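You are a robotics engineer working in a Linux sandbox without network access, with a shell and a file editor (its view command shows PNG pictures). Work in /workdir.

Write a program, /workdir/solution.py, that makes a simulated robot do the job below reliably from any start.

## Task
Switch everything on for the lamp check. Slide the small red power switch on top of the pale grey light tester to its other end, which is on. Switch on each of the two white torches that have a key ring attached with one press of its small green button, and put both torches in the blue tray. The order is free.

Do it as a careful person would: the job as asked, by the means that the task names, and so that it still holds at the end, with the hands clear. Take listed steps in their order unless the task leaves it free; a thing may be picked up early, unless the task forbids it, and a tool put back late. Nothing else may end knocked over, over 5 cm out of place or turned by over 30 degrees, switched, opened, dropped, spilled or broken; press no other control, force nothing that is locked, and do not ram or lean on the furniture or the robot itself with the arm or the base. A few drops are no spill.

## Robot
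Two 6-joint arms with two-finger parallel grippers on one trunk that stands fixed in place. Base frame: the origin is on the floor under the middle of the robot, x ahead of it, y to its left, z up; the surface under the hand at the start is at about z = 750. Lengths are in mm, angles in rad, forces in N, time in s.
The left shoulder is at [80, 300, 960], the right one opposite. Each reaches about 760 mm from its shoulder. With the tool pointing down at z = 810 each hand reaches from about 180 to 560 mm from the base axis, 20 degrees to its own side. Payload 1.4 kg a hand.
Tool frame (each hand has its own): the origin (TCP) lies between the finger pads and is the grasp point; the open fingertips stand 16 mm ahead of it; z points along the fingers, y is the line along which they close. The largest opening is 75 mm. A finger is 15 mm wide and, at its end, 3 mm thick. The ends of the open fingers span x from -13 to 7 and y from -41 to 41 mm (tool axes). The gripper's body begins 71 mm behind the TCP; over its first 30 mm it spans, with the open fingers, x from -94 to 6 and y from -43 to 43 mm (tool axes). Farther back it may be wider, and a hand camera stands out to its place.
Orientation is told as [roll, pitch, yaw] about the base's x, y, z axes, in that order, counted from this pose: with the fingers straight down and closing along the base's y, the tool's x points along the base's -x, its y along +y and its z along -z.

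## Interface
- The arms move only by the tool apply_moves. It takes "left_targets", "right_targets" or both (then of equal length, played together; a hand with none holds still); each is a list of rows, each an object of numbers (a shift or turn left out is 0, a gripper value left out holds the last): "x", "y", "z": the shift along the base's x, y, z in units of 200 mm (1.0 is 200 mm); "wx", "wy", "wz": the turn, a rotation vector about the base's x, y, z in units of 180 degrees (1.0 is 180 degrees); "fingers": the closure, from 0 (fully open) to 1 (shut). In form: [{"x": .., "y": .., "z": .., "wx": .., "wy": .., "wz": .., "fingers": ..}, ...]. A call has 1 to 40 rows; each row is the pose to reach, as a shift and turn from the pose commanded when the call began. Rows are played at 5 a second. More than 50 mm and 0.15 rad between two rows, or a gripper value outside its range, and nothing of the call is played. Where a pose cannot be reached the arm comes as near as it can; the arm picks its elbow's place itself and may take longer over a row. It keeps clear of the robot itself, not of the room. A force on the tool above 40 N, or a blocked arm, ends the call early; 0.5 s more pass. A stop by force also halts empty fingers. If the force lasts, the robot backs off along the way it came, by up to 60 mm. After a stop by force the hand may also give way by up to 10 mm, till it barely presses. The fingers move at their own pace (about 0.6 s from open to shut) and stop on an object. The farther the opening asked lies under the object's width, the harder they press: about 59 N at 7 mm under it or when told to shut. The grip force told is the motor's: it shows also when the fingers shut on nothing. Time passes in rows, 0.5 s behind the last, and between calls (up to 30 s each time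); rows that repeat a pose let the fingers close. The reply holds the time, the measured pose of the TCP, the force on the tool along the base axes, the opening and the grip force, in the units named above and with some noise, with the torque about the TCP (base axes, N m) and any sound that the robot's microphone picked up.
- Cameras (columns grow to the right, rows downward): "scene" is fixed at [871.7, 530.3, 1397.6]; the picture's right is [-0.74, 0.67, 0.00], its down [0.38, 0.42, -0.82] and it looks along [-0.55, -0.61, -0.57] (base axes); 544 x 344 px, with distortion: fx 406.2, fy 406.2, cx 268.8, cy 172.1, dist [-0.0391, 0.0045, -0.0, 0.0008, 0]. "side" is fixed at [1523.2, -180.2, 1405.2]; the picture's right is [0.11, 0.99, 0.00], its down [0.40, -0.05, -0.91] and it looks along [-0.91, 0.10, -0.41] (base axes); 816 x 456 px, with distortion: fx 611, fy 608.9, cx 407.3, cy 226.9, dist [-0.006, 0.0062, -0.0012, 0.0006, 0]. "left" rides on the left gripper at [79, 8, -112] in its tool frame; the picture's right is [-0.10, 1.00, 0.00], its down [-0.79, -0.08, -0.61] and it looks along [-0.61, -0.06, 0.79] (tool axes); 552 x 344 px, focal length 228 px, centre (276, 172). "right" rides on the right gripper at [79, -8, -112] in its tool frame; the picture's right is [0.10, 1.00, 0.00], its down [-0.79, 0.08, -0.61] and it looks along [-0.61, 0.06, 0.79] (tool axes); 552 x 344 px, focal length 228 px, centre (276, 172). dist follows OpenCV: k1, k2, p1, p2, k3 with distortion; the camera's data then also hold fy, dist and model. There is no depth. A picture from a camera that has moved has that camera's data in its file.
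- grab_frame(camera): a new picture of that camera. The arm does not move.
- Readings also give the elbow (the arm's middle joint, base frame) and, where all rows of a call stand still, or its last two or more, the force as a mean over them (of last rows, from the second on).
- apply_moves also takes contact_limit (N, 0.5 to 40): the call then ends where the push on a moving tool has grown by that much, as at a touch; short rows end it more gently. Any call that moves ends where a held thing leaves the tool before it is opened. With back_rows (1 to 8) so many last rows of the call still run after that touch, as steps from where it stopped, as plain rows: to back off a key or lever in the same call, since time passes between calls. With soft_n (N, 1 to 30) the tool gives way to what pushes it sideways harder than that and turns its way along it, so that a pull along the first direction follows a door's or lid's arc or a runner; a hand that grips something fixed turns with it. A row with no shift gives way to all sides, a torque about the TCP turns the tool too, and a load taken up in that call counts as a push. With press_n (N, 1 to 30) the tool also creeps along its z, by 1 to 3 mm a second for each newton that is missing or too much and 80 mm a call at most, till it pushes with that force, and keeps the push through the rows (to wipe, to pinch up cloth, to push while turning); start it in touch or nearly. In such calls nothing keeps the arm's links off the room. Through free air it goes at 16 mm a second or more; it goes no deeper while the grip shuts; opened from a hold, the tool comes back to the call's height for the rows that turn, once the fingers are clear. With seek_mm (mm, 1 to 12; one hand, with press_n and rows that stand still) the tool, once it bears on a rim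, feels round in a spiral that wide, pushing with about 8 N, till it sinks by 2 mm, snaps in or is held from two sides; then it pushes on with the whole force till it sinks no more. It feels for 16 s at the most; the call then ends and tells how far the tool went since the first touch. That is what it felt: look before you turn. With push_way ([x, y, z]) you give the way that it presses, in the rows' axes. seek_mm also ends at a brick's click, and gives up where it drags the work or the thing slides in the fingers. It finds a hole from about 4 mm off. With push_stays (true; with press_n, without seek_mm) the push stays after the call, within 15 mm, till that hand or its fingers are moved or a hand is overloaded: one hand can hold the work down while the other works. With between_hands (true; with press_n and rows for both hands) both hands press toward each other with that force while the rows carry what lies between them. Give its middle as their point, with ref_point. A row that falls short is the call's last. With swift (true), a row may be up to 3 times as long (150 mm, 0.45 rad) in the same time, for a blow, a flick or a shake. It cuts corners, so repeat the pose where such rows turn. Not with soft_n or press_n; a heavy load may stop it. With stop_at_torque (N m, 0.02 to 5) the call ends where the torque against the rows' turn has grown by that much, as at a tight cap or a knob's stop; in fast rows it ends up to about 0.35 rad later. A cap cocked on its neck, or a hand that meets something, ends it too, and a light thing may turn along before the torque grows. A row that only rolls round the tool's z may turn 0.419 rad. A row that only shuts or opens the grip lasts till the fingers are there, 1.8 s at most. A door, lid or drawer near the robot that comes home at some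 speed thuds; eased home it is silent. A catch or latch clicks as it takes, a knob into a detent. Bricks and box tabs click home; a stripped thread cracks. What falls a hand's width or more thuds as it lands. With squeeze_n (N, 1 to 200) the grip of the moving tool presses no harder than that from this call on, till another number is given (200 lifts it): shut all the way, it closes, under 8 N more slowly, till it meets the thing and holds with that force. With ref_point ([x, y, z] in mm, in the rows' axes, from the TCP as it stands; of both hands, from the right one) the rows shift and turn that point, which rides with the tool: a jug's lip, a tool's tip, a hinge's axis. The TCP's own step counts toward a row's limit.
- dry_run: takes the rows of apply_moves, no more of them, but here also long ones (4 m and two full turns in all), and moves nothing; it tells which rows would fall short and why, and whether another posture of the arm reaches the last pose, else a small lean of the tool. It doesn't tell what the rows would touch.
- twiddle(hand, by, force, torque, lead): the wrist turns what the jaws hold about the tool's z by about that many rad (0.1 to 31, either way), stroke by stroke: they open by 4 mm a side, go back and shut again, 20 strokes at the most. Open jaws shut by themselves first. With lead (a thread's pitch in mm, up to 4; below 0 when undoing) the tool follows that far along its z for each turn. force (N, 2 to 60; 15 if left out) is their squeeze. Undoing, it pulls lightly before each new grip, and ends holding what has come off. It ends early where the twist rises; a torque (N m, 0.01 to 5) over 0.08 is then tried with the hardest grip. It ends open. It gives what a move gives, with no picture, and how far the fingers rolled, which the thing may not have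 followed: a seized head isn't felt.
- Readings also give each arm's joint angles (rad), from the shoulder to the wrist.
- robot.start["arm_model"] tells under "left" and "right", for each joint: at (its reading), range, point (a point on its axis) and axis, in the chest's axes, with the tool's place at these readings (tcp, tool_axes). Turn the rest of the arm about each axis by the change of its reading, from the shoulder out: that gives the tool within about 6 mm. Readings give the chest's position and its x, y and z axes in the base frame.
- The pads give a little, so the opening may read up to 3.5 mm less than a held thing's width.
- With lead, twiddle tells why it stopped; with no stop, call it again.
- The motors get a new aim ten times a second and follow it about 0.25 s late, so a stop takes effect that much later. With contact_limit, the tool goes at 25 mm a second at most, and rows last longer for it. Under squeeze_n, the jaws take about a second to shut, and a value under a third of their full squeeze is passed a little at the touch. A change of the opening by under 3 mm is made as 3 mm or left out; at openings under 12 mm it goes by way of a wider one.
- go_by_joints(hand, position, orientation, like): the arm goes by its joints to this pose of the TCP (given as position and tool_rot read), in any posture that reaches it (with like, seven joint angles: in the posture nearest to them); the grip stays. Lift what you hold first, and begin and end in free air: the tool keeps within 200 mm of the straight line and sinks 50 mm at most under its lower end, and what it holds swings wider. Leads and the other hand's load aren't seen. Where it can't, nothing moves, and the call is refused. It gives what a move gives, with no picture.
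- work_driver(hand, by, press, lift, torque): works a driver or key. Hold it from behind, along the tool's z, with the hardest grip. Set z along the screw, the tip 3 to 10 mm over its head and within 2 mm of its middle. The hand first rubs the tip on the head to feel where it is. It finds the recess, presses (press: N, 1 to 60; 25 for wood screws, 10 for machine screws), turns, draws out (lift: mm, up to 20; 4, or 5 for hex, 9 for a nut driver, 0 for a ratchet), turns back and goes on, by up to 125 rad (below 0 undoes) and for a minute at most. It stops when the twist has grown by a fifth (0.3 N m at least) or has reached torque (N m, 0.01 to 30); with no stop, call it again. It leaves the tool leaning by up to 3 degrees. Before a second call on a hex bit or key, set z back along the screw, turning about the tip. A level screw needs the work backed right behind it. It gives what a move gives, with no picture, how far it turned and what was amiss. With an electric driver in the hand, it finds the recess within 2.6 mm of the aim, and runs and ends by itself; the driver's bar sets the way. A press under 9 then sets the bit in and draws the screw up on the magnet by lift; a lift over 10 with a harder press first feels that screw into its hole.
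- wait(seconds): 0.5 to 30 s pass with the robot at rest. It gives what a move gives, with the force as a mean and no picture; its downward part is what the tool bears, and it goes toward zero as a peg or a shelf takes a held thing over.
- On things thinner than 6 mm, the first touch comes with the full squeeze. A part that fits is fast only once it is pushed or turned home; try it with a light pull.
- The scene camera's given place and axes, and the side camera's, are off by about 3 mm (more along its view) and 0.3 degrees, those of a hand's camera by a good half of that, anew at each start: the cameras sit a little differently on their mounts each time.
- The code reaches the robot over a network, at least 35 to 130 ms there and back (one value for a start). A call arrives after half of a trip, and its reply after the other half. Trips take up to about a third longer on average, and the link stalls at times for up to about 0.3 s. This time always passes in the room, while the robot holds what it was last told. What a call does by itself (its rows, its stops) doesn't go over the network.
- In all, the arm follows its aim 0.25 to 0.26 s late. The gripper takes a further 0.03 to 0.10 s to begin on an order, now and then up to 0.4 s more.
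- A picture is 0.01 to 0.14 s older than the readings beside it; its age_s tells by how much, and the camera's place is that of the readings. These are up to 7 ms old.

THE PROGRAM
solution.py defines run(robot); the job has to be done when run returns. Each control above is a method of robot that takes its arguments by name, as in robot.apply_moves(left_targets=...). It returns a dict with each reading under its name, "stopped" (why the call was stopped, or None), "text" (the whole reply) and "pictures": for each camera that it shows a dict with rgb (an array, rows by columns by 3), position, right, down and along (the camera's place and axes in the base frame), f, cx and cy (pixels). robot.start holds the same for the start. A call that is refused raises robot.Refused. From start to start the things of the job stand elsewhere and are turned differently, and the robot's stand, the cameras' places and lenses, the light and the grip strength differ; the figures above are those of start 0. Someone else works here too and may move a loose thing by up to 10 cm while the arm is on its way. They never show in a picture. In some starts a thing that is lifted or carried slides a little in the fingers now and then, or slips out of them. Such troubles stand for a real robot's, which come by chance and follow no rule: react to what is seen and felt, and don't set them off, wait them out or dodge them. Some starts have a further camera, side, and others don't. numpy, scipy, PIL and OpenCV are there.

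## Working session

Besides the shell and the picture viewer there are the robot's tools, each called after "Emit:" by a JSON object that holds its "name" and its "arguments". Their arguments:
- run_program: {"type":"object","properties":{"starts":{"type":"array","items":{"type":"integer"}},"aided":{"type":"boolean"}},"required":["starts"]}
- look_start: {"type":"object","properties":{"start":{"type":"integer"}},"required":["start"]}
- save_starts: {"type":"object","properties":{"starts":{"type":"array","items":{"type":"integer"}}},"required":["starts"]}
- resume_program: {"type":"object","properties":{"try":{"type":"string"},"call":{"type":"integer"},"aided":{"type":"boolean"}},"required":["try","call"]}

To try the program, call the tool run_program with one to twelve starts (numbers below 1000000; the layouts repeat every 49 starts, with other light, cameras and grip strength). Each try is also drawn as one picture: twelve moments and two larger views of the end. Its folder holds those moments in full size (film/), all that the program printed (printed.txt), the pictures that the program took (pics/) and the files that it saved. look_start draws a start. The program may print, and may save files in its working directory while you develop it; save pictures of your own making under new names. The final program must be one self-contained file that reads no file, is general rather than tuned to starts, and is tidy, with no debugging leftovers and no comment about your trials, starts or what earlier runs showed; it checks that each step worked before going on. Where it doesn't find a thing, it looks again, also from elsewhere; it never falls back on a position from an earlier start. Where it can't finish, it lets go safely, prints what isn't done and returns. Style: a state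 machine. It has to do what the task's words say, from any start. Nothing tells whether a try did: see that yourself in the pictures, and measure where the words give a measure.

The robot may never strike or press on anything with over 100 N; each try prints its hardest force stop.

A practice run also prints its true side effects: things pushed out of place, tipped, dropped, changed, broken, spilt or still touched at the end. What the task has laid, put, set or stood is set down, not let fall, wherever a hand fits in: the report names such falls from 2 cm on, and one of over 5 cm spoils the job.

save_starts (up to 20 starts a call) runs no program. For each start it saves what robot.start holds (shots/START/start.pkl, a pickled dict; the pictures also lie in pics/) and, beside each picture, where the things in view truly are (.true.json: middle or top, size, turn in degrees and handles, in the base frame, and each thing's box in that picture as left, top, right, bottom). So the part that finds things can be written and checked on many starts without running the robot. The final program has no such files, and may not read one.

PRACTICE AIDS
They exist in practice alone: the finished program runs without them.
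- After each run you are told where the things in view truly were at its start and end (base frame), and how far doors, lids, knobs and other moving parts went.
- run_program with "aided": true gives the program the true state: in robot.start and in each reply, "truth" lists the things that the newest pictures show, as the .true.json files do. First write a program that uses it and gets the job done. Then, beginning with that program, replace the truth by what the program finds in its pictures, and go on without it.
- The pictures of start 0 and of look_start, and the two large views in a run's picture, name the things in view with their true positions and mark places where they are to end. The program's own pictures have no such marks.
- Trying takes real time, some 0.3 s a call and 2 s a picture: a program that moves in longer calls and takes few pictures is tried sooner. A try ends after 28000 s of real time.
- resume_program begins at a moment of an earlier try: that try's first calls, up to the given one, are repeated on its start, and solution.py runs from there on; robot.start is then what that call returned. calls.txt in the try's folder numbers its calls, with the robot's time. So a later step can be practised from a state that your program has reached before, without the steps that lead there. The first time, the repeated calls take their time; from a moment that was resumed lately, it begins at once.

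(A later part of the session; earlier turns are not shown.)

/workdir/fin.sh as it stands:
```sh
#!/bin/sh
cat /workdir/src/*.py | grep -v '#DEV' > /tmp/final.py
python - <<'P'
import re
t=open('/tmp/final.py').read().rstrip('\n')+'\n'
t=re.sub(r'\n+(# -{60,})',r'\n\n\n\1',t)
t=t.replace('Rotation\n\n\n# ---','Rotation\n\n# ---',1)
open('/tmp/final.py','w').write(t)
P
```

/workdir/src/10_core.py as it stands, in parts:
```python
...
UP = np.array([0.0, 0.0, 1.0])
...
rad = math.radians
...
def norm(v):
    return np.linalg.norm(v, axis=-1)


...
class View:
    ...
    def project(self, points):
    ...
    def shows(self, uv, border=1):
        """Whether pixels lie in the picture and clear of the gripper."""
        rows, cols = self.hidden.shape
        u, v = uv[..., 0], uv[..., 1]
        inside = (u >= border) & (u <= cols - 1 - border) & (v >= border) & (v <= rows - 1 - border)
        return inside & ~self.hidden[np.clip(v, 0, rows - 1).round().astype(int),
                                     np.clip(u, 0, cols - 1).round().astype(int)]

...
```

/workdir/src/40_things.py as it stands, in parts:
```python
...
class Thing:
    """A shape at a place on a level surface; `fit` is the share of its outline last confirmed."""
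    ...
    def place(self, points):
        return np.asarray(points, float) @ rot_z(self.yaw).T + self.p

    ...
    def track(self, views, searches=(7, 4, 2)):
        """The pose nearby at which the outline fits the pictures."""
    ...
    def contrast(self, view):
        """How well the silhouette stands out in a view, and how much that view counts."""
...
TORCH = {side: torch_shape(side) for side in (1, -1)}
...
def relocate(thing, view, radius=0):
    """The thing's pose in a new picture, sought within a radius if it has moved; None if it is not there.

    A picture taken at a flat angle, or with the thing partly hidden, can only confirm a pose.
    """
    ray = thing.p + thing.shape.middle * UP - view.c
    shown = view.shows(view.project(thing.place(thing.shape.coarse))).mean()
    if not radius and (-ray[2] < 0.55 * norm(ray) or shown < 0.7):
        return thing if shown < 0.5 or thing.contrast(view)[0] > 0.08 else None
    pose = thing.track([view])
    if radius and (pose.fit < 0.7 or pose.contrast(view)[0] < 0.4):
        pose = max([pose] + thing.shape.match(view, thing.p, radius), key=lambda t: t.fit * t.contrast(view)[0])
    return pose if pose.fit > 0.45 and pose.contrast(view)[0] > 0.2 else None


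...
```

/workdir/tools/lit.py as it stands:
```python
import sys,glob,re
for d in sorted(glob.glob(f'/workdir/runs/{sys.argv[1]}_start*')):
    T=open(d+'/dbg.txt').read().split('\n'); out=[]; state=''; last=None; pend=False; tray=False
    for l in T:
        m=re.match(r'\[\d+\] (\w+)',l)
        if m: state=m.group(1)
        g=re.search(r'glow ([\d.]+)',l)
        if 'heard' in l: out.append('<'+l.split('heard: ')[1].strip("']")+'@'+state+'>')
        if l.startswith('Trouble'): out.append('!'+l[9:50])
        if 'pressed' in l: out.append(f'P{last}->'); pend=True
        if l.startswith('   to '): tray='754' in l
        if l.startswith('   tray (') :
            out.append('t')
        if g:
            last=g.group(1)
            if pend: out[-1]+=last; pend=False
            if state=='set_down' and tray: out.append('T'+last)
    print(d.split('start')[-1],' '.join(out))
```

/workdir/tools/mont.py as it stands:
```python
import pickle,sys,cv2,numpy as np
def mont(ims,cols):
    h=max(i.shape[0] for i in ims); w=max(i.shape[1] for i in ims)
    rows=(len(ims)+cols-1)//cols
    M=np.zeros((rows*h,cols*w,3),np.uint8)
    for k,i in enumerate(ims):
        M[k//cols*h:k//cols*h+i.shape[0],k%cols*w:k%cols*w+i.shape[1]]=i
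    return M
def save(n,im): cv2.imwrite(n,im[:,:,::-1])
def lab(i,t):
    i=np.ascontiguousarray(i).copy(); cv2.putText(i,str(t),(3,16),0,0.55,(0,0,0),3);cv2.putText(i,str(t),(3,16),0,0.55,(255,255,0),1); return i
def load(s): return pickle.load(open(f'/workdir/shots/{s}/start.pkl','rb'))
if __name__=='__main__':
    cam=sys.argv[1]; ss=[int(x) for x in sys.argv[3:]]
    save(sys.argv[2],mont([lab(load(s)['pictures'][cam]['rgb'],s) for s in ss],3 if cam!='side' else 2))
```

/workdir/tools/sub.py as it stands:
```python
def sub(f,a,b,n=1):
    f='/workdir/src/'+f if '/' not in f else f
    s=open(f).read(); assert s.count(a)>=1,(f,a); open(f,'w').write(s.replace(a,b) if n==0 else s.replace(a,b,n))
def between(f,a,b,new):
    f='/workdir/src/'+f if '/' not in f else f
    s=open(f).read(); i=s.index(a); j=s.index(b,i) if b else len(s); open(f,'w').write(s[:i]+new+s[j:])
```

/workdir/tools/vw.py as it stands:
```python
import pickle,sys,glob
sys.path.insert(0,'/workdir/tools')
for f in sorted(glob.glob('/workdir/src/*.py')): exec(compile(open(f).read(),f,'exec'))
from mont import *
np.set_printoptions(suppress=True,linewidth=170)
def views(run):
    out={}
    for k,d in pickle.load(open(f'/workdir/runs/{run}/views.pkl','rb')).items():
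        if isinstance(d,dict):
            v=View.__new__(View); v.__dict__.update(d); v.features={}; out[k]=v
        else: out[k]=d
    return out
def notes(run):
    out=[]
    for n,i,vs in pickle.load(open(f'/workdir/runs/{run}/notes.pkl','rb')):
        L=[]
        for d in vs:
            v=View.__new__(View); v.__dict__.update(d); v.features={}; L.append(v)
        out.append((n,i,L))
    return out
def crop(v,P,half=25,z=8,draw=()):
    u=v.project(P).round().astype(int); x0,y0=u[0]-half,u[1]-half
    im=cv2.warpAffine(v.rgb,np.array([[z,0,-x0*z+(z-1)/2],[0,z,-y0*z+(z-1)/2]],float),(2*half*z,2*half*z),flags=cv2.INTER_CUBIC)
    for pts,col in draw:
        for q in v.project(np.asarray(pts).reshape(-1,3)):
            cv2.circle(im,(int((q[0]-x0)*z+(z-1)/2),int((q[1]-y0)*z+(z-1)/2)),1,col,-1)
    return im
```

```bash
cd /workdir && python tools/lit.py 031 | sed "s/', 'stopped in row . ([a-z]* hand): the held thing left the tool; the commanded pose is now the measured one/+stop/g"; grep -B16 -A10 Trouble runs/031_start73/dbg.txt | cut -c1-150
```

```text
123456 <click@press> P1.45->2.76 t T1.13 <click@press> P1.28->2.86 t T1.63
654321 P1.54->3.17 t T1.12 <click@press> P1.45->2.85 t T1.82
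70 P1.2->1.2 P1.21->2.97 t T1.67 <click@press> P1.28->2.78 t T1.27
71 <click@press> P1.24->2.77 t T1.12 <click@press> P1.35->2.65 t T1.6
72 <click@press> P1.46->2.78 t T2.59 <click@press> P1.16->2.36 t T1.07
73 <click@press> P1.45->3.06 !the torch is not where it was t T2.12 <click@press> P1.48->2.82 t T1.31
74 <click@press> P1.43->2.88 t T1.05 <click@press> P1.48->3.06 t T1.69
75 <click@press> P1.51->2.73 t T2.53 <click@press> P1.24->2.72 t T1.13
76 <click@press> P1.34->2.73 t T1.2 <click@press> P1.16->2.54 t T1.74
77 <click@press> P1.33->2.81 t T1.26 <click+stop@press> P1.35->2.87 t T2.54
777700 <click@press> P1.25->2.78 t T1.87 <click@press> P1.22->2.77 t T1.17
78 <click@press> P1.41->2.79 t T2.11 P1.43->2.77 t T1.26
   plan press left [ 8.  0. -0.] ease 0.3
   sight [398.2 123.  750. ] -15.8 fit 0.96 contrast 0.84 ring 0.88 slot 0.46 glow 1.15 True 49
[83] press
   sight [398.1 123.1 750. ] -15.9 fit 0.94 contrast 0.83 ring 1.0 slot 0.44 glow 1.23 True 53
   sight [397.9 123.1 750. ] -15.7 fit 0.9 contrast 0.72 ring 0.97 slot 0.46 glow 1.45 True 56
   miss [0.4 0.2 0.6] [-0.  -0.1 -0.1]
   >> 57 apply_moves ['heard: click']
   pressed 28.8 5.9
   sight [397.5 123.7 750. ] -18.2 fit 0.88 contrast 0.73 ring 0.96 slot 0.42 glow 3.06 True 59
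[98] choose
   watch (array([-2., -1.,  0.]), 0.75, 0.92) 0.91
   watch (array([-2.,  4.,  0.]), 0.69, 0.83) 0.82
   plan pick right [-0.  0. 38.] ease 0.3
   sight [398.  123.4 750. ] -18.5 fit 0.95 contrast 0.64 ring 0.98 slot 0.36 glow 0.96 True 67
[109] pick
   sight [398.  123.4 750. ] -18.5 fit 0.95 contrast 0.3 ring 1.0 slot 0.25 glow 1.14 True 72
Trouble: the torch is not where it was
[123] recover
[126] survey
      cand [593. 135. 750.] -48 0.64 1.0 True
      cand [397. 123. 750.] -18 0.62 1.0 True
    [(array([488.7, 249.9, 750. ]), -0.9), (array([ 461.8, -199.7,  750. ]), -171.0), (array([592.7, 135.1, 750. ]), -48.5), (array([396.8, 123.3, 750
[150] choose
   watch (array([-2., -1.,  0.]), 0.76, 0.92) 0.91
   watch (array([-1.,  4.,  0.]), 0.72, 0.83) 0.82
   plan pick right [ 0. 10. 10.] ease 0.3
   sight [397.7 123.7 750. ] -18.5 fit 0.91 contrast 0.71 ring 0.99 slot 0.41 glow 1.1 True 102
```

```bash
cd /workdir && cat > /tmp/a.py <<'E'
exec(open('/workdir/tools/vw.py').read())
N=[x for x in notes('031_start73') if x[0]=='right' and 70<=x[1]<=82]
print([x[1] for x in N])
ims=[x[2][0].rgb for x in N[:2]]
from PIL import Image
Image.fromarray(np.hstack(ims)).save('/tmp/t73.png')
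for x in N[:2]:
    v=x[2][0]; t=Thing(TORCH[1],[398,123.4,750],rad(-18.5)); ray=t.p+12*UP-v.c
    print(t.contrast(v), t.track([v]).fit, -ray[2]/norm(ray), v.shows(v.project(t.place(t.shape.coarse))).mean())
E
python /tmp/a.py
```

```text
[72, 79]
(np.float32(0.3012628), np.float64(0.8208272231425818)) 0.7375565610859729 0.3780019050740085 1.0
(np.float32(0.025749475), np.float64(0.8236517566156208)) 0.5242718446601942 0.2805193660007787 1.0
```

View /tmp/t73.png

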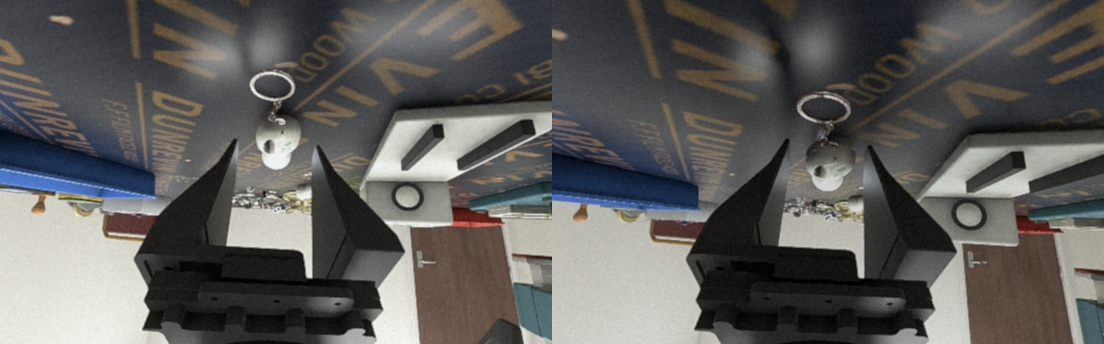

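```bash
cd /workdir && cat > /tmp/e.py <<'E'
import sys; sys.path.insert(0,'tools')
from sub import *
sub('src/40_things.py','''    if not radius and (-ray[2] < 0.55 * norm(ray) or shown < 0.7):
        return thing if shown < 0.5 or thing.contrast(view)[0] > 0.08 else None
    pose = thing.track([view])
''','''    pose = thing.track([view])
    if not radius and (-ray[2] < 0.55 * norm(ray) or shown < 0.7):
        return thing if shown < 0.5 or pose.fit > 0.45 or thing.contrast(view)[0] > 0.08 else None
''')
E
python /tmp/e.py; ./fin.sh; cp /tmp/final.py solution.py; python -c "exec(open('/workdir/solution.py').read())"; rm -rf src_031; cp -r src src_031; head -30 solution.py; tail -12 solution.py; grep -n "^\s*#" solution.py | grep -v -- "-----"; head -5 runs/031_start73/calls.txt | cut -c1-250; ls runs/031_start73/pics | head -5; ls runs/031_start73/pics | wc -l
```

```text
"""Lamp check: slides the tester's switch on, lights the two torches with key rings and lays them in the blue tray.

The joint readings are too rough for this, so each hand picture is located on the bench's print, and the things are
found by fitting their outlines. A torch is lit by squeezing its button against its other flank; where no hand can do
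that, it is first laid on a better spot. The states are the methods of `Job`:

    survey -> choose -> slide | press | pick -> carry -> set_down -> choose ... -> survey -> choose -> finish

A step that fails its check leads to `recover` and from there to a new survey.
"""
import contextlib
import copy
import math

import cv2
import numpy as np
from scipy.ndimage import maximum_filter1d
from scipy.optimize import least_squares
from scipy.spatial.transform import Rotation

# ---------------------------------------------------------------- geometry (mm, rad)

BENCH_Z = 750.0
UP = np.array([0.0, 0.0, 1.0])
TOOL_DOWN = np.diag([-1.0, 1.0, -1.0])
SIDE = {"left": 1, "right": -1}
rad = math.radians


def euler(order, *angles):
                    arm.look()
                    self.lower_and_release(p, R)
                break
            p = np.r_[arm.pose()[0][:2], p[2]]
        self.torch.pose.p[:2] = arm.pose()[0][:2]

    def finish(self):
        self.park()


def run(robot):
    Job(robot).run()
249:        # Things off the bench's plane would blur the map: a view counts where it agrees with it.
327:# Edges of a finger as the hand camera sees them: tool x, distance outward from the pad, tool z.
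496:        # For the points far outside the picture, their ring's most central one stands in.
886:            # The print repeats, so a match far from where the joints put the hand is a false one.
1091:# Fingertips that touched the housing would brake the switch.
1181:# Places to look from, for the left hand and mirrored for the right: x, y, z, yaw and pitch in degrees.
1186:# Opening and squeeze for the first press and for further ones if that did not switch.
1188:# Extra height of the pinch and weight on the tester, for the first push of its switch and for further ones.
1403:            # The tester stands loose: it stays put as long as the push is well under the weight on it.
1419:            # Even a stroke that ends early may have switched, so the glow decides.
1437:            # The lower finger of a tilted hand rises as it closes, which makes room to reach deeper.
1472:            # Coming in head first lets the key ring trail behind rather than end up under the torch.
1 10.4 s go_by_joints
2 13.4 s apply_moves
3 13.4 s grab_frame
4 16.5 s apply_moves
5 16.6 s grab_frame
000_left.json
000_left.png
000_right.json
000_right.png
000_scene.json
160
```

Emit:
{"name": "run_program", "arguments": {"starts": [30,31,32,33,34,35,36,37,38]}}

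```text
start 30: the program ran to its end; ended at 373 s after 257 calls; force stops 0; side effects: none; picture: runs/032_start30/film.png
truly, at the start (base frame, mm): tester power slider middle [597.0, 221.0, 817.0], slid to 0.0 (shut 0.0, open 10.0); torch middle [538.0, -21.0, 762.0], turned 87.0 degrees; blue parts tray middle [422.0, -171.0, 770.0], turned 174.0 degrees; torch middle [610.0, 17.0, 762.0], turned 55.0 degrees; light tester middle [540.0, 250.0, 781.0], turned -90.0 degrees; press lever middle [689.0, 512.0, 1002.0], turned to -0.0 degrees (shut 0.0, open 100.0); press ram middle [740.0, 470.0, 910.0], slid to -0.0 (shut 0.0, open 52.0); mating upper half middle [720.0, 138.0, 757.0], turned 41.0 degrees; microfibre cloth middle [448.0, -663.0, 753.0], its own corners [[556.0, -765.0, 753.0], [551.0, -561.0, 753.0], [345.0, -565.0, 753.0], [350.0, -769.0, 754.0]], 100% lying open; index card middle [660.0, -570.0, 751.0], turned 90.0 degrees; lower shell middle [735.0, 99.0, 757.0], turned 71.0 degrees; hair tie middle [817.0, -362.0, 811.0], turned 90.0 degrees; screw jar middle [610.0, 660.0, 780.0], turned 90.0 degrees; tuck box lid middle [820.0, -370.0, 804.0], turned to -0.0 degrees (shut 0.0, open 150.0); steel parts dish middle [450.0, 720.0, 767.0], turned 90.0 degrees; tuck box middle [817.0, -370.0, 777.0], turned 90.0 degrees
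truly, at the end (base frame, mm): tester power slider middle [606.0, 221.0, 817.0], slid to 9.2 (shut 0.0, open 10.0); torch middle [418.0, -207.0, 766.0], turned -67.0 degrees; blue parts tray middle [422.0, -171.0, 770.0], turned 174.0 degrees; torch middle [447.0, -137.0, 766.0], turned 85.0 degrees; light tester middle [540.0, 250.0, 781.0], turned -90.0 degrees; press lever middle [689.0, 512.0, 1002.0], turned to -0.0 degrees (shut 0.0, open 100.0); mating upper half middle [720.0, 138.0, 757.0], turned 41.0 degrees; press ram middle [740.0, 470.0, 910.0], slid to -0.0 (shut 0.0, open 52.0); microfibre cloth middle [448.0, -663.0, 753.0], its own corners [[556.0, -765.0, 753.0], [551.0, -561.0, 753.0], [345.0, -565.0, 753.0], [350.0, -769.0, 754.0]], 100% lying open; index card middle [660.0, -570.0, 751.0], turned 90.0 degrees; lower shell middle [735.0, 99.0, 757.0], turned 71.0 degrees; hair tie middle [817.0, -362.0, 811.0], turned 90.0 degrees; screw jar middle [610.0, 660.0, 780.0], turned 90.0 degrees; tuck box lid middle [820.0, -370.0, 804.0], turned to -0.0 degrees (shut 0.0, open 150.0); tuck box middle [817.0, -370.0, 777.0], turned 90.0 degrees; steel parts dish middle [450.0, 720.0, 767.0], turned 90.0 degrees
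truly, parts that move: tester power slider slides from 0 (shut) to 10 (open) mm: 0 at the start, 0 to 9.3 on the way, 9.2 at the end; press lever turns from 0 (shut) to 100 (open) degrees: -0 at the start, -0 to -0 on the way, -0 at the end; press ram slides from 0 (shut) to 52 (open) mm: -0 at the start, -0 to -0 on the way, -0 at the end; tuck box lid turns from 0 (shut) to 150 (open) degrees: -0 at the start, -0 to -0 on the way, -0 at the end; torch button slides from 0 (shut) to 1 (open) mm: -0 at the start, -0 to -0 on the way, -0 at the end
Done.

start 31: the program ran to its end; ended at 325 s after 226 calls; force stops 0; side effects: none; picture: runs/032_start31/film.png
truly, at the start (base frame, mm): tester power slider middle [547.0, 271.0, 817.0], slid to 0.0 (shut 0.0, open 10.0); torch button middle [352.0, 70.0, 764.0], slid to -0.0 (shut 0.0, open 1.0); torch middle [347.0, 58.0, 762.0], turned 122.0 degrees; blue parts tray middle [449.0, -225.0, 770.0], turned 63.0 degrees; torch middle [577.0, 87.0, 762.0], turned 47.0 degrees; light tester middle [490.0, 300.0, 781.0], turned -90.0 degrees; mating upper half middle [670.0, 188.0, 757.0], turned 41.0 degrees; index card middle [610.0, -520.0, 751.0], turned 90.0 degrees; microfibre cloth middle [398.0, -613.0, 753.0], its own corners [[506.0, -715.0, 753.0], [501.0, -511.0, 753.0], [295.0, -515.0, 753.0], [300.0, -719.0, 754.0]], 100% lying open; lower shell middle [685.0, 149.0, 757.0], turned 71.0 degrees; press ram middle [690.0, 520.0, 910.0], slid to -0.0 (shut 0.0, open 52.0); press lever middle [639.0, 562.0, 1002.0], turned to -0.0 degrees (shut 0.0, open 100.0); hair tie middle [767.0, -312.0, 811.0], turned 90.0 degrees; light module middle [684.0, 89.0, 757.0], turned -131.0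 degrees; tuck box lid middle [770.0, -320.0, 804.0], turned to -0.0 degrees (shut 0.0, open 150.0); tuck box middle [767.0, -320.0, 777.0], turned 90.0 degrees
truly, at the end (base frame, mm): tester power slider middle [557.0, 271.0, 817.0], slid to 10.0 (shut 0.0, open 10.0); torch middle [483.0, -241.0, 766.0], turned -75.0 degrees; blue parts tray middle [449.0, -225.0, 770.0], turned 63.0 degrees; torch middle [415.0, -208.0, 767.0], turned 50.0 degrees; light tester middle [490.0, 300.0, 781.0], turned -90.0 degrees; mating upper half middle [670.0, 188.0, 757.0], turned 41.0 degrees; index card middle [610.0, -520.0, 751.0], turned 90.0 degrees; microfibre cloth middle [398.0, -613.0, 753.0], its own corners [[506.0, -715.0, 753.0], [501.0, -511.0, 753.0], [295.0, -515.0, 753.0], [300.0, -719.0, 754.0]], 100% lying open; lower shell middle [685.0, 149.0, 757.0], turned 71.0 degrees; press ram middle [690.0, 520.0, 910.0], slid to -0.0 (shut 0.0, open 52.0); hair tie middle [767.0, -312.0, 811.0], turned 90.0 degrees; press lever middle [639.0, 562.0, 1002.0], turned to -0.0 degrees (shut 0.0, open 100.0); light module middle [684.0, 89.0, 757.0], turned -131.0 degrees; tuck box lid middle [770.0, -320.0, 804.0], turned to -0.0 degrees (shut 0.0, open 150.0); tuck box middle [767.0, -320.0, 777.0], turned 90.0 degrees; mating upper half middle [730.0, 143.0, 757.0], turned -166.0 degrees
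truly, parts that move: tester power slider slides from 0 (shut) to 10 (open) mm: 0 at the start, 0 to 10 on the way, 10 at the end; torch button slides from 0 (shut) to 1 (open) mm: -0 at the start, -0 to -0 on the way, -0 at the end; press ram slides from 0 (shut) to 52 (open) mm: -0 at the start, -0 to -0 on the way, -0 at the end; press lever turns from 0 (shut) to 100 (open) degrees: -0 at the start, -0 to -0 on the way, -0 at the end; tuck box lid turns from 0 (shut) to 150 (open) degrees: -0 at the start, -0 to -0 on the way, -0 at the end
Done.

start 32: the program ran to its end; ended at 361 s after 251 calls; force stops 0; side effects: none; picture: runs/032_start32/film.png
truly, at the start (base frame, mm): tester power slider middle [597.0, 221.0, 817.0], slid to 0.0 (shut 0.0, open 10.0); torch middle [511.0, 7.0, 762.0], turned -61.0 degrees; blue parts tray middle [541.0, -352.0, 770.0], turned 15.0 degrees; torch middle [661.0, 107.0, 762.0], turned 48.0 degrees; light tester middle [540.0, 250.0, 781.0], turned -90.0 degrees; press lever middle [689.0, 512.0, 1002.0], turned to -0.0 degrees (shut 0.0, open 100.0); mating upper half middle [720.0, 138.0, 757.0], turned 41.0 degrees; press ram middle [740.0, 470.0, 910.0], slid to -0.0 (shut 0.0, open 52.0); microfibre cloth middle [448.0, -663.0, 753.0], its own corners [[556.0, -765.0, 753.0], [551.0, -561.0, 753.0], [345.0, -565.0, 753.0], [350.0, -769.0, 754.0]], 100% lying open; index card middle [660.0, -570.0, 751.0], turned 90.0 degrees; lower shell middle [735.0, 99.0, 757.0], turned 71.0 degrees; hair tie middle [817.0, -362.0, 811.0], turned 90.0 degrees; screw jar middle [610.0, 660.0, 780.0], turned 90.0 degrees; tuck box lid middle [820.0, -370.0, 804.0], turned to -0.0 degrees (shut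 0.0, open 150.0); tuck box middle [817.0, -370.0, 777.0], turned 90.0 degrees; light module middle [734.0, 39.0, 757.0], turned -131.0 degrees
truly, at the end (base frame, mm): tester power slider middle [607.0, 221.0, 817.0], slid to 10.0 (shut 0.0, open 10.0); torch middle [533.0, -317.0, 766.0], turned 105.0 degrees; blue parts tray middle [541.0, -352.0, 770.0], turned 15.0 degrees; torch middle [526.0, -391.0, 766.0], turned -75.0 degrees; light tester middle [540.0, 250.0, 781.0], turned -90.0 degrees; press lever middle [689.0, 512.0, 1002.0], turned to -0.0 degrees (shut 0.0, open 100.0); mating upper half middle [720.0, 138.0, 757.0], turned 41.0 degrees; press ram middle [740.0, 470.0, 910.0], slid to -0.0 (shut 0.0, open 52.0); microfibre cloth middle [448.0, -663.0, 753.0], its own corners [[556.0, -765.0, 753.0], [551.0, -561.0, 753.0], [345.0, -565.0, 753.0], [350.0, -769.0, 754.0]], 100% lying open; index card middle [660.0, -570.0, 751.0], turned 90.0 degrees; lower shell middle [735.0, 99.0, 757.0], turned 71.0 degrees; hair tie middle [817.0, -362.0, 811.0], turned 90.0 degrees; tuck box lid middle [820.0, -370.0, 804.0], turned to -0.0 degrees (shut 0.0, open 150.0); tuck box middle [817.0, -370.0, 777.0], turned 90.0 degrees; light module middle [734.0, 39.0, 757.0], turned -131.0 degrees; steel parts dish middle [450.0, 720.0, 767.0], turned 90.0 degrees
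truly, parts that move: tester power slider slides from 0 (shut) to 10 (open) mm: 0 at the start, 0 to 10 on the way, 10 at the end; press lever turns from 0 (shut) to 100 (open) degrees: -0 at the start, -0 to -0 on the way, -0 at the end; press ram slides from 0 (shut) to 52 (open) mm: -0 at the start, -0 to -0 on the way, -0 at the end; tuck box lid turns from 0 (shut) to 150 (open) degrees: -0 at the start, -0 to -0 on the way, -0 at the end; torch button slides from 0 (shut) to 1 (open) mm: -0 at the start, -0 to -0 on the way, -0 at the end
Done.

start 33: the program ran to its end; ended at 304 s after 220 calls; force stops 0; side effects: none; picture: runs/032_start33/film.png
truly, at the start (base frame, mm): tester power slider middle [497.0, 271.0, 817.0], slid to 0.0 (shut 0.0, open 10.0); torch middle [443.0, 1.0, 762.0], turned -37.0 degrees; blue parts tray middle [290.0, -161.0, 770.0], turned 90.0 degrees; torch middle [559.0, -32.0, 762.0], turned -24.0 degrees; light tester middle [440.0, 300.0, 781.0], turned -90.0 degrees; mating upper half middle [620.0, 188.0, 757.0], turned 41.0 degrees; index card middle [560.0, -520.0, 751.0], turned 90.0 degrees; lower shell middle [635.0, 149.0, 757.0], turned 71.0 degrees; press ram middle [640.0, 520.0, 910.0], slid to -0.0 (shut 0.0, open 52.0); hair tie middle [717.0, -312.0, 811.0], turned 90.0 degrees; tuck box lid middle [720.0, -320.0, 804.0], turned to -0.0 degrees (shut 0.0, open 150.0); microfibre cloth middle [348.0, -613.0, 753.0], its own corners [[456.0, -715.0, 753.0], [451.0, -511.0, 753.0], [245.0, -515.0, 753.0], [250.0, -719.0, 754.0]], 100% lying open; press lever middle [589.0, 562.0, 1002.0], turned to -0.0 degrees (shut 0.0, open 100.0); tuck box middle [717.0, -320.0, 777.0],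 turned 90.0 degrees; light module middle [634.0, 89.0, 757.0], turned -131.0 degrees; mating upper half middle [699.0, 185.0, 755.0], turned 161.0 degrees
truly, at the end (base frame, mm): tester power slider middle [507.0, 271.0, 817.0], slid to 10.0 (shut 0.0, open 10.0); torch button middle [312.0, -166.0, 769.0], slid to -0.0 (shut 0.0, open 1.0); torch middle [322.0, -159.0, 767.0], turned -87.0 degrees; blue parts tray middle [290.0, -161.0, 770.0], turned 89.0 degrees; torch middle [255.0, -140.0, 766.0], turned 105.0 degrees; light tester middle [440.0, 300.0, 781.0], turned -90.0 degrees; mating upper half middle [620.0, 188.0, 757.0], turned 41.0 degrees; index card middle [560.0, -520.0, 751.0], turned 90.0 degrees; lower shell middle [635.0, 149.0, 757.0], turned 71.0 degrees; press ram middle [640.0, 520.0, 910.0], slid to -0.0 (shut 0.0, open 52.0); hair tie middle [717.0, -312.0, 811.0], turned 90.0 degrees; tuck box lid middle [720.0, -320.0, 804.0], turned to -0.0 degrees (shut 0.0, open 150.0); light module middle [634.0, 89.0, 757.0], turned -131.0 degrees; microfibre cloth middle [348.0, -613.0, 753.0], its own corners [[456.0, -715.0, 753.0], [451.0, -511.0, 753.0], [245.0, -515.0, 753.0], [250.0, -719.0, 754.0]], 100% lying open; press lever middle [589.0, 562.0, 1002.0], turned to -0.0 degrees (shut 0.0, open 100.0); tuck box middle [717.0, -320.0, 777.0], turned 90.0 degrees
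truly, parts that move: tester power slider slides from 0 (shut) to 10 (open) mm: 0 at the start, 0 to 10 on the way, 10 at the end; press ram slides from 0 (shut) to 52 (open) mm: -0 at the start, -0 to -0 on the way, -0 at the end; tuck box lid turns from 0 (shut) to 150 (open) degrees: -0 at the start, -0 to -0 on the way, -0 at the end; press lever turns from 0 (shut) to 100 (open) degrees: -0 at the start, -0 to -0 on the way, -0 at the end; torch button slides from 0 (shut) to 1 (open) mm: -0 at the start, -0 to -0 on the way, -0 at the end; screwdriver direction slider slides from 0 (shut) to 7 (open) mm: 0 at the start, 0 to 0 on the way, 0 at the end
Done.

start 34: the program ran to its end; ended at 310 s after 214 calls; force stops 0; side effects: none; picture: runs/032_start34/film.png
truly, at the start (base frame, mm): tester power slider middle [547.0, 271.0, 817.0], slid to 0.0 (shut 0.0, open 10.0); torch middle [495.0, 129.0, 762.0], turned -120.0 degrees; blue parts tray middle [500.0, -287.0, 770.0], turned 109.0 degrees; torch middle [575.0, -31.0, 762.0], turned -50.0 degrees; light tester middle [490.0, 300.0, 781.0], turned -90.0 degrees; mating upper half middle [670.0, 188.0, 757.0], turned 41.0 degrees; index card middle [610.0, -520.0, 751.0], turned 90.0 degrees; microfibre cloth middle [398.0, -613.0, 753.0], its own corners [[506.0, -715.0, 753.0], [501.0, -511.0, 753.0], [295.0, -515.0, 753.0], [300.0, -719.0, 754.0]], 100% lying open; lower shell middle [685.0, 149.0, 757.0], turned 71.0 degrees; press ram middle [690.0, 520.0, 910.0], slid to -0.0 (shut 0.0, open 52.0); hair tie middle [767.0, -312.0, 811.0], turned 90.0 degrees; light module middle [684.0, 89.0, 757.0], turned -131.0 degrees; tuck box lid middle [770.0, -320.0,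 804.0], turned to -0.0 degrees (shut 0.0, open 150.0); tuck box middle [767.0, -320.0, 777.0], turned 90.0 degrees; mating upper half middle [730.0, 143.0, 757.0], turned -166.0 degrees; mating upper half middle [749.0, 185.0, 755.0], turned 161.0 degrees
truly, at the end (base frame, mm): tester power slider middle [557.0, 271.0, 817.0], slid to 10.0 (shut 0.0, open 10.0); torch middle [465.0, -299.0, 766.0], turned 108.0 degrees; blue parts tray middle [500.0, -287.0, 770.0], turned 109.0 degrees; torch middle [534.0, -276.0, 766.0], turned 17.0 degrees; light tester middle [490.0, 300.0, 781.0], turned -90.0 degrees; mating upper half middle [670.0, 188.0, 757.0], turned 41.0 degrees; index card middle [610.0, -520.0, 751.0], turned 90.0 degrees; microfibre cloth middle [398.0, -613.0, 753.0], its own corners [[506.0, -715.0, 753.0], [501.0, -511.0, 753.0], [295.0, -515.0, 753.0], [300.0, -719.0, 754.0]], 100% lying open; lower shell middle [685.0, 149.0, 757.0], turned 71.0 degrees; hair tie middle [767.0, -312.0, 811.0], turned 90.0 degrees; light module middle [684.0, 89.0, 757.0], turned -131.0 degrees; tuck box lid middle [770.0, -320.0, 804.0], turned to -0.0 degrees (shut 0.0, open 150.0); mating upper half middle [730.0, 143.0, 757.0], turned -166.0 degrees; tuck box middle [767.0, -320.0, 777.0], turned 90.0 degrees; mating upper half middle [749.0, 185.0, 755.0], turned 161.0 degrees; light module middle [681.0, 30.0, 755.0], turned -96.0 degrees
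truly, parts that move: tester power slider slides from 0 (shut) to 10 (open) mm: 0 at the start, 0 to 10 on the way, 10 at the end; press ram slides from 0 (shut) to 52 (open) mm: -0 at the start, -0 to -0 on the way, -0 at the end; tuck box lid turns from 0 (shut) to 150 (open) degrees: -0 at the start, -0 to -0 on the way, -0 at the end; torch button slides from 0 (shut) to 1 (open) mm: -0 at the start, -0 to -0 on the way, -0 at the end
Done.

start 35: the program ran to its end; ended at 233 s after 153 calls; force stops 0; side effects: none; picture: runs/032_start35/film.png
truly, at the start (base frame, mm): tester power slider middle [547.0, 221.0, 817.0], slid to 0.0 (shut 0.0, open 10.0); torch middle [457.0, 0.0, 762.0], turned -179.0 degrees; blue parts tray middle [442.0, -129.0, 770.0], turned -162.0 degrees; torch middle [622.0, 121.0, 762.0], turned -146.0 degrees; light tester middle [490.0, 250.0, 781.0], turned -90.0 degrees; press ram middle [690.0, 470.0, 910.0], slid to -0.0 (shut 0.0, open 52.0); press lever middle [639.0, 512.0, 1002.0], turned to -0.0 degrees (shut 0.0, open 100.0); mating upper half middle [674.0, 137.0, 757.0], turned 46.0 degrees; index card middle [610.0, -570.0, 751.0], turned 90.0 degrees; lower shell middle [685.0, 99.0, 757.0], turned 67.0 degrees; hair tie middle [767.0, -362.0, 811.0], turned 90.0 degrees; microfibre cloth middle [398.0, -663.0, 753.0], its own corners [[506.0, -765.0, 753.0], [501.0, -561.0, 753.0], [295.0, -565.0, 753.0], [300.0, -769.0, 754.0]], 100% lying open; tuck box lid middle [770.0, -370.0, 804.0], turned to -0.0 degrees (shut 0.0, open 150.0); tuck box middle [767.0, -370.0, 777.0], turned 90.0 degrees; light module middle [684.0, 39.0, 757.0], turned -131.0 degrees; mating upper half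 middle [749.0, 135.0, 755.0], turned 161.0 degrees
truly, at the end (base frame, mm): tester power slider middle [557.0, 221.0, 817.0], slid to 10.0 (shut 0.0, open 10.0); torch button middle [451.0, 10.0, 764.0], slid to -0.0 (shut 0.0, open 1.0); torch middle [457.0, 0.0, 762.0], turned -179.0 degrees; blue parts tray middle [442.0, -129.0, 770.0], turned -162.0 degrees; torch middle [454.0, -165.0, 766.0], turned -117.0 degrees; light tester middle [490.0, 250.0, 781.0], turned -90.0 degrees; press ram middle [690.0, 470.0, 910.0], slid to -0.0 (shut 0.0, open 52.0); press lever middle [639.0, 512.0, 1002.0], turned to -0.0 degrees (shut 0.0, open 100.0); mating upper half middle [675.0, 137.0, 757.0], turned 47.0 degrees; index card middle [610.0, -570.0, 751.0], turned 90.0 degrees; lower shell middle [685.0, 99.0, 757.0], turned 67.0 degrees; hair tie middle [767.0, -362.0, 811.0], turned 90.0 degrees; microfibre cloth middle [398.0, -663.0, 753.0], its own corners [[506.0, -765.0, 753.0], [501.0, -561.0, 753.0], [295.0, -565.0, 753.0], [300.0, -769.0, 754.0]], 100% lying open; tuck box lid middle [770.0, -370.0, 804.0], turned to -0.0 degrees (shut 0.0, open 150.0); tuck box middle [767.0, -370.0, 777.0], turned 90.0 degrees; light module middle [684.0, 39.0, 757.0], turned -131.0 degrees
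truly, parts that move: tester power slider slides from 0 (shut) to 10 (open) mm: 0 at the start, 0 to 10 on the way, 10 at the end; press ram slides from 0 (shut) to 52 (open) mm: -0 at the start, -0 to -0 on the way, -0 at the end; press lever turns from 0 (shut) to 100 (open) degrees: -0 at the start, -0 to -0 on the way, -0 at the end; tuck box lid turns from 0 (shut) to 150 (open) degrees: -0 at the start, -0 to -0 on the way, -0 at the end; torch button slides from 0 (shut) to 1 (open) mm: -0 at the start, -0 to -0 on the way, -0 at the end
Not done: 1 of the torches not switched on; 1 of the torches not in the tray

start 36: the program ran to its end; ended at 435 s after 248 calls; force stops 0; side effects: none; picture: runs/032_start36/film.png
truly, at the start (base frame, mm): tester power slider middle [547.0, 221.0, 817.0], slid to 0.0 (shut 0.0, open 10.0); torch middle [423.0, 138.0, 762.0], turned -31.0 degrees; blue parts tray middle [387.0, -234.0, 770.0], turned -63.0 degrees; torch middle [573.0, 188.0, 762.0], turned 3.0 degrees; light tester middle [490.0, 250.0, 781.0], turned -90.0 degrees; press ram middle [690.0, 470.0, 910.0], slid to -0.0 (shut 0.0, open 52.0); mating upper half middle [670.0, 138.0, 757.0], turned 41.0 degrees; press lever middle [639.0, 512.0, 1002.0], turned to -0.0 degrees (shut 0.0, open 100.0); index card middle [610.0, -570.0, 751.0], turned 90.0 degrees; lower shell middle [685.0, 99.0, 757.0], turned 71.0 degrees; hair tie middle [767.0, -362.0, 811.0], turned 90.0 degrees; microfibre cloth middle [398.0, -663.0, 753.0], its own corners [[506.0, -765.0, 753.0], [501.0, -561.0, 753.0], [295.0, -565.0, 753.0], [300.0, -769.0, 754.0]], 100% lying open; tuck box lid middle [770.0, -370.0, 804.0], turned to -0.0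 degrees (shut 0.0, open 150.0); tuck box middle [767.0, -370.0, 777.0], turned 90.0 degrees; light module middle [684.0, 39.0, 757.0], turned -131.0 degrees; mating upper half middle [749.0, 135.0, 755.0], turned 161.0 degrees
truly, at the end (base frame, mm): tester power slider middle [557.0, 221.0, 817.0], slid to 10.0 (shut 0.0, open 10.0); torch middle [426.0, -215.0, 766.0], turned -48.0 degrees; blue parts tray middle [386.0, -236.0, 770.0], turned -63.0 degrees; torch middle [573.0, 188.0, 762.0], turned 3.0 degrees; light tester middle [490.0, 250.0, 781.0], turned -90.0 degrees; mating upper half middle [670.0, 138.0, 757.0], turned 41.0 degrees; press ram middle [690.0, 470.0, 910.0], slid to -0.0 (shut 0.0, open 52.0); press lever middle [639.0, 512.0, 1002.0], turned to -0.0 degrees (shut 0.0, open 100.0); lower shell middle [685.0, 99.0, 757.0], turned 71.0 degrees; index card middle [610.0, -570.0, 751.0], turned 90.0 degrees; hair tie middle [767.0, -362.0, 811.0], turned 90.0 degrees; microfibre cloth middle [398.0, -663.0, 753.0], its own corners [[506.0, -765.0, 753.0], [501.0, -561.0, 753.0], [295.0, -565.0, 753.0], [300.0, -769.0, 754.0]], 100% lying open; tuck box lid middle [770.0, -370.0, 804.0], turned to -0.0 degrees (shut 0.0, open 150.0); tuck box middle [767.0, -370.0, 777.0], turned 90.0 degrees; light module middle [684.0, 39.0, 757.0], turned -131.0 degrees; mating upper half middle [749.0, 135.0, 755.0], turned 161.0 degrees
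truly, parts that move: tester power slider slides from 0 (shut) to 10 (open) mm: 0 at the start, 0 to 10 on the way, 10 at the end; press ram slides from 0 (shut) to 52 (open) mm: -0 at the start, -0 to -0 on the way, -0 at the end; press lever turns from 0 (shut) to 100 (open) degrees: -0 at the start, -0 to -0 on the way, -0 at the end; tuck box lid turns from 0 (shut) to 150 (open) degrees: -0 at the start, -0 to -0 on the way, -0 at the end; torch button slides from 0 (shut) to 1 (open) mm: -0 at the start, -0 to -0 on the way, -0 at the end; screwdriver direction slider slides from 0 (shut) to 7 (open) mm: 0 at the start, 0 to 0 on the way, 0 at the end
Not done: 1 of the torches not found

start 37: the program ran to its end; ended at 356 s after 268 calls; force stops 0; side effects: none; picture: runs/032_start37/film.png
truly, at the start (base frame, mm): tester power slider middle [547.0, 221.0, 817.0], slid to 0.0 (shut 0.0, open 10.0); torch middle [471.0, 61.0, 762.0], turned 151.0 degrees; blue parts tray middle [506.0, -203.0, 770.0], turned -175.0 degrees; torch middle [610.0, 103.0, 762.0], turned -136.0 degrees; light tester middle [490.0, 250.0, 781.0], turned -90.0 degrees; mating upper half middle [670.0, 138.0, 757.0], turned 41.0 degrees; press ram middle [690.0, 470.0, 910.0], slid to -0.0 (shut 0.0, open 52.0); press lever middle [639.0, 512.0, 1002.0], turned to -0.0 degrees (shut 0.0, open 100.0); index card middle [610.0, -570.0, 751.0], turned 90.0 degrees; lower shell middle [685.0, 99.0, 757.0], turned 71.0 degrees; hair tie middle [767.0, -362.0, 811.0], turned 90.0 degrees; tuck box lid middle [770.0, -370.0, 804.0], turned to -0.0 degrees (shut 0.0, open 150.0); microfibre cloth middle [398.0, -663.0, 753.0], its own corners [[506.0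, -765.0, 753.0], [501.0, -561.0, 753.0], [295.0, -565.0, 753.0], [300.0, -769.0, 754.0]], 100% lying open; tuck box middle [767.0, -370.0, 777.0], turned 90.0 degrees; light module middle [684.0, 39.0, 757.0], turned -131.0 degrees; mating upper half middle [749.0, 135.0, 755.0], turned 161.0 degrees
truly, at the end (base frame, mm): tester power slider middle [557.0, 221.0, 817.0], slid to 10.0 (shut 0.0, open 10.0); torch middle [501.0, -167.0, 767.0], turned 35.0 degrees; blue parts tray middle [506.0, -203.0, 770.0], turned -175.0 degrees; torch middle [508.0, -239.0, 766.0], turned -70.0 degrees; light tester middle [490.0, 250.0, 781.0], turned -90.0 degrees; mating upper half middle [670.0, 138.0, 757.0], turned 41.0 degrees; press ram middle [690.0, 470.0, 910.0], slid to -0.0 (shut 0.0, open 52.0); press lever middle [639.0, 512.0, 1002.0], turned to -0.0 degrees (shut 0.0, open 100.0); lower shell middle [685.0, 99.0, 757.0], turned 71.0 degrees; index card middle [610.0, -570.0, 751.0], turned 90.0 degrees; hair tie middle [767.0, -362.0, 811.0], turned 90.0 degrees; tuck box lid middle [770.0, -370.0, 804.0], turned to -0.0 degrees (shut 0.0, open 150.0); tuck box middle [767.0, -370.0, 777.0], turned 90.0 degrees; microfibre cloth middle [398.0, -663.0, 753.0], its own corners [[506.0, -765.0, 753.0], [501.0, -561.0, 753.0], [295.0, -565.0, 753.0], [300.0, -769.0, 754.0]], 100% lying open; light module middle [684.0, 39.0, 757.0], turned -131.0 degrees; mating upper half middle [749.0, 135.0, 755.0], turned 161.0 degrees
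truly, parts that move: tester power slider slides from 0 (shut) to 10 (open) mm: 0 at the start, 0 to 10 on the way, 10 at the end; press ram slides from 0 (shut) to 52 (open) mm: -0 at the start, -0 to -0 on the way, -0 at the end; press lever turns from 0 (shut) to 100 (open) degrees: -0 at the start, -0 to -0 on the way, -0 at the end; tuck box lid turns from 0 (shut) to 150 (open) degrees: -0 at the start, -0 to -0 on the way, -0 at the end; torch button slides from 0 (shut) to 1 (open) mm: -0 at the start, -0 to 0.8 on the way, -0 at the end; screwdriver direction slider slides from 0 (shut) to 7 (open) mm: 0 at the start, 0 to 0 on the way, 0 at the end
Done.

start 38: the program ran to its end; ended at 379 s after 265 calls; force stops 0; side effects: none; picture: runs/032_start38/film.png
truly, at the start (base frame, mm): tester power slider middle [597.0, 221.0, 817.0], slid to 0.0 (shut 0.0, open 10.0); torch middle [510.0, 139.0, 762.0], turned -47.0 degrees; blue parts tray middle [518.0, -340.0, 770.0], turned 126.0 degrees; torch middle [628.0, -69.0, 762.0], turned 159.0 degrees; light tester middle [540.0, 250.0, 781.0], turned -90.0 degrees; press lever middle [689.0, 512.0, 1002.0], turned to -0.0 degrees (shut 0.0, open 100.0); microfibre cloth middle [448.0, -663.0, 753.0], its own corners [[556.0, -765.0, 753.0], [551.0, -561.0, 753.0], [345.0, -565.0, 753.0], [350.0, -769.0, 754.0]], 100% lying open; press ram middle [740.0, 470.0, 910.0], slid to -0.0 (shut 0.0, open 52.0); mating upper half middle [720.0, 138.0, 757.0], turned 41.0 degrees; index card middle [660.0, -570.0, 751.0], turned 90.0 degrees; lower shell middle [735.0, 99.0, 757.0], turned 71.0 degrees; hair tie middle [817.0, -362.0, 811.0], turned 90.0 degrees; tuck box lid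 middle [820.0, -370.0, 804.0], turned to -0.0 degrees (shut 0.0, open 150.0); screw jar middle [610.0, 660.0, 780.0], turned 90.0 degrees; tuck box middle [817.0, -370.0, 777.0], turned 90.0 degrees; steel parts dish middle [450.0, 720.0, 767.0], turned 90.0 degrees
truly, at the end (base frame, mm): tester power slider middle [607.0, 221.0, 817.0], slid to 10.0 (shut 0.0, open 10.0); torch middle [489.0, -361.0, 766.0], turned -83.0 degrees; blue parts tray middle [518.0, -340.0, 770.0], turned 126.0 degrees; torch middle [548.0, -321.0, 766.0], turned -159.0 degrees; light tester middle [540.0, 250.0, 781.0], turned -90.0 degrees; press lever middle [689.0, 512.0, 1002.0], turned to -0.0 degrees (shut 0.0, open 100.0); press ram middle [740.0, 470.0, 910.0], slid to -0.0 (shut 0.0, open 52.0); mating upper half middle [720.0, 138.0, 757.0], turned 41.0 degrees; microfibre cloth middle [448.0, -663.0, 753.0], its own corners [[556.0, -765.0, 753.0], [551.0, -561.0, 753.0], [345.0, -565.0, 753.0], [350.0, -769.0, 754.0]], 100% lying open; index card middle [660.0, -570.0, 751.0], turned 90.0 degrees; lower shell middle [735.0, 99.0, 757.0], turned 71.0 degrees; hair tie middle [817.0, -362.0, 811.0], turned 90.0 degrees; screw jar middle [610.0, 660.0, 780.0], turned 90.0 degrees; tuck box lid middle [820.0, -370.0, 804.0], turned to -0.0 degrees (shut 0.0, open 150.0); steel parts dish middle [450.0, 720.0, 767.0], turned 90.0 degrees; tuck box middle [817.0, -370.0, 777.0], turned 90.0 degrees
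truly, parts that move: tester power slider slides from 0 (shut) to 10 (open) mm: 0 at the start, 0 to 10 on the way, 10 at the end; press lever turns from 0 (shut) to 100 (open) degrees: -0 at the start, -0 to -0 on the way, -0 at the end; press ram slides from 0 (shut) to 52 (open) mm: -0 at the start, -0 to -0 on the way, -0 at the end; tuck box lid turns from 0 (shut) to 150 (open) degrees: -0 at the start, -0 to -0 on the way, -0 at the end; torch button slides from 0 (shut) to 1 (open) mm: -0 at the start, -0 to 0.7 on the way, -0 at the end
Done.
```

```bash
cd /workdir; ls; wc -l src/*.py dev/*.py; cat mk.sh fin.sh; ls runs | tail -5; ls runs/032
```

```text
dev
fin.sh
mk.sh
old
pics
runs
shots
solution.py
solution_dev_019.py
src
src_018
src_019
src_031
start0
tools
v
   207 src/10_core.py
   116 src/20_bench.py
    77 src/30_hand.py
   287 src/40_things.py
   145 src/50_terrain.py
   212 src/60_arm.py
   138 src/70_plan.py
   378 src/80_job.py
    48 dev/arm.py
    38 dev/base.py
    20 dev/e1.py
    29 dev/e2.py
    15 dev/e3.py
    32 dev/e4.py
    39 dev/e5.py
    44 dev/e6.py
    36 dev/e7.py
    48 dev/e8.py
    19 dev/e9.py
    30 dev/hooks.py
    21 dev/kin.py
    13 dev/logwrap.py
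    29 dev/main.py
    23 dev/probe_body.py
     5 dev/slideprobe.py
  2049 total
#!/bin/sh
# dev build: sources with their #DEV lines, plus logging
cat /workdir/src/*.py /workdir/dev/main.py > /workdir/solution.py && python -c "exec(open('/workdir/solution.py').read())"
#!/bin/sh
cat /workdir/src/*.py | grep -v '#DEV' > /tmp/final.py
python - <<'P'
import re
t=open('/tmp/final.py').read().rstrip('\n')+'\n'
t=re.sub(r'\n+(# -{60,})',r'\n\n\n\1',t)
t=t.replace('Rotation\n\n\n# ---','Rotation\n\n# ---',1)
open('/tmp/final.py','w').write(t)
P
032_start34
032_start35
032_start36
032_start37
032_start38ls: cannot access 'runs/032': No such file or directory
```

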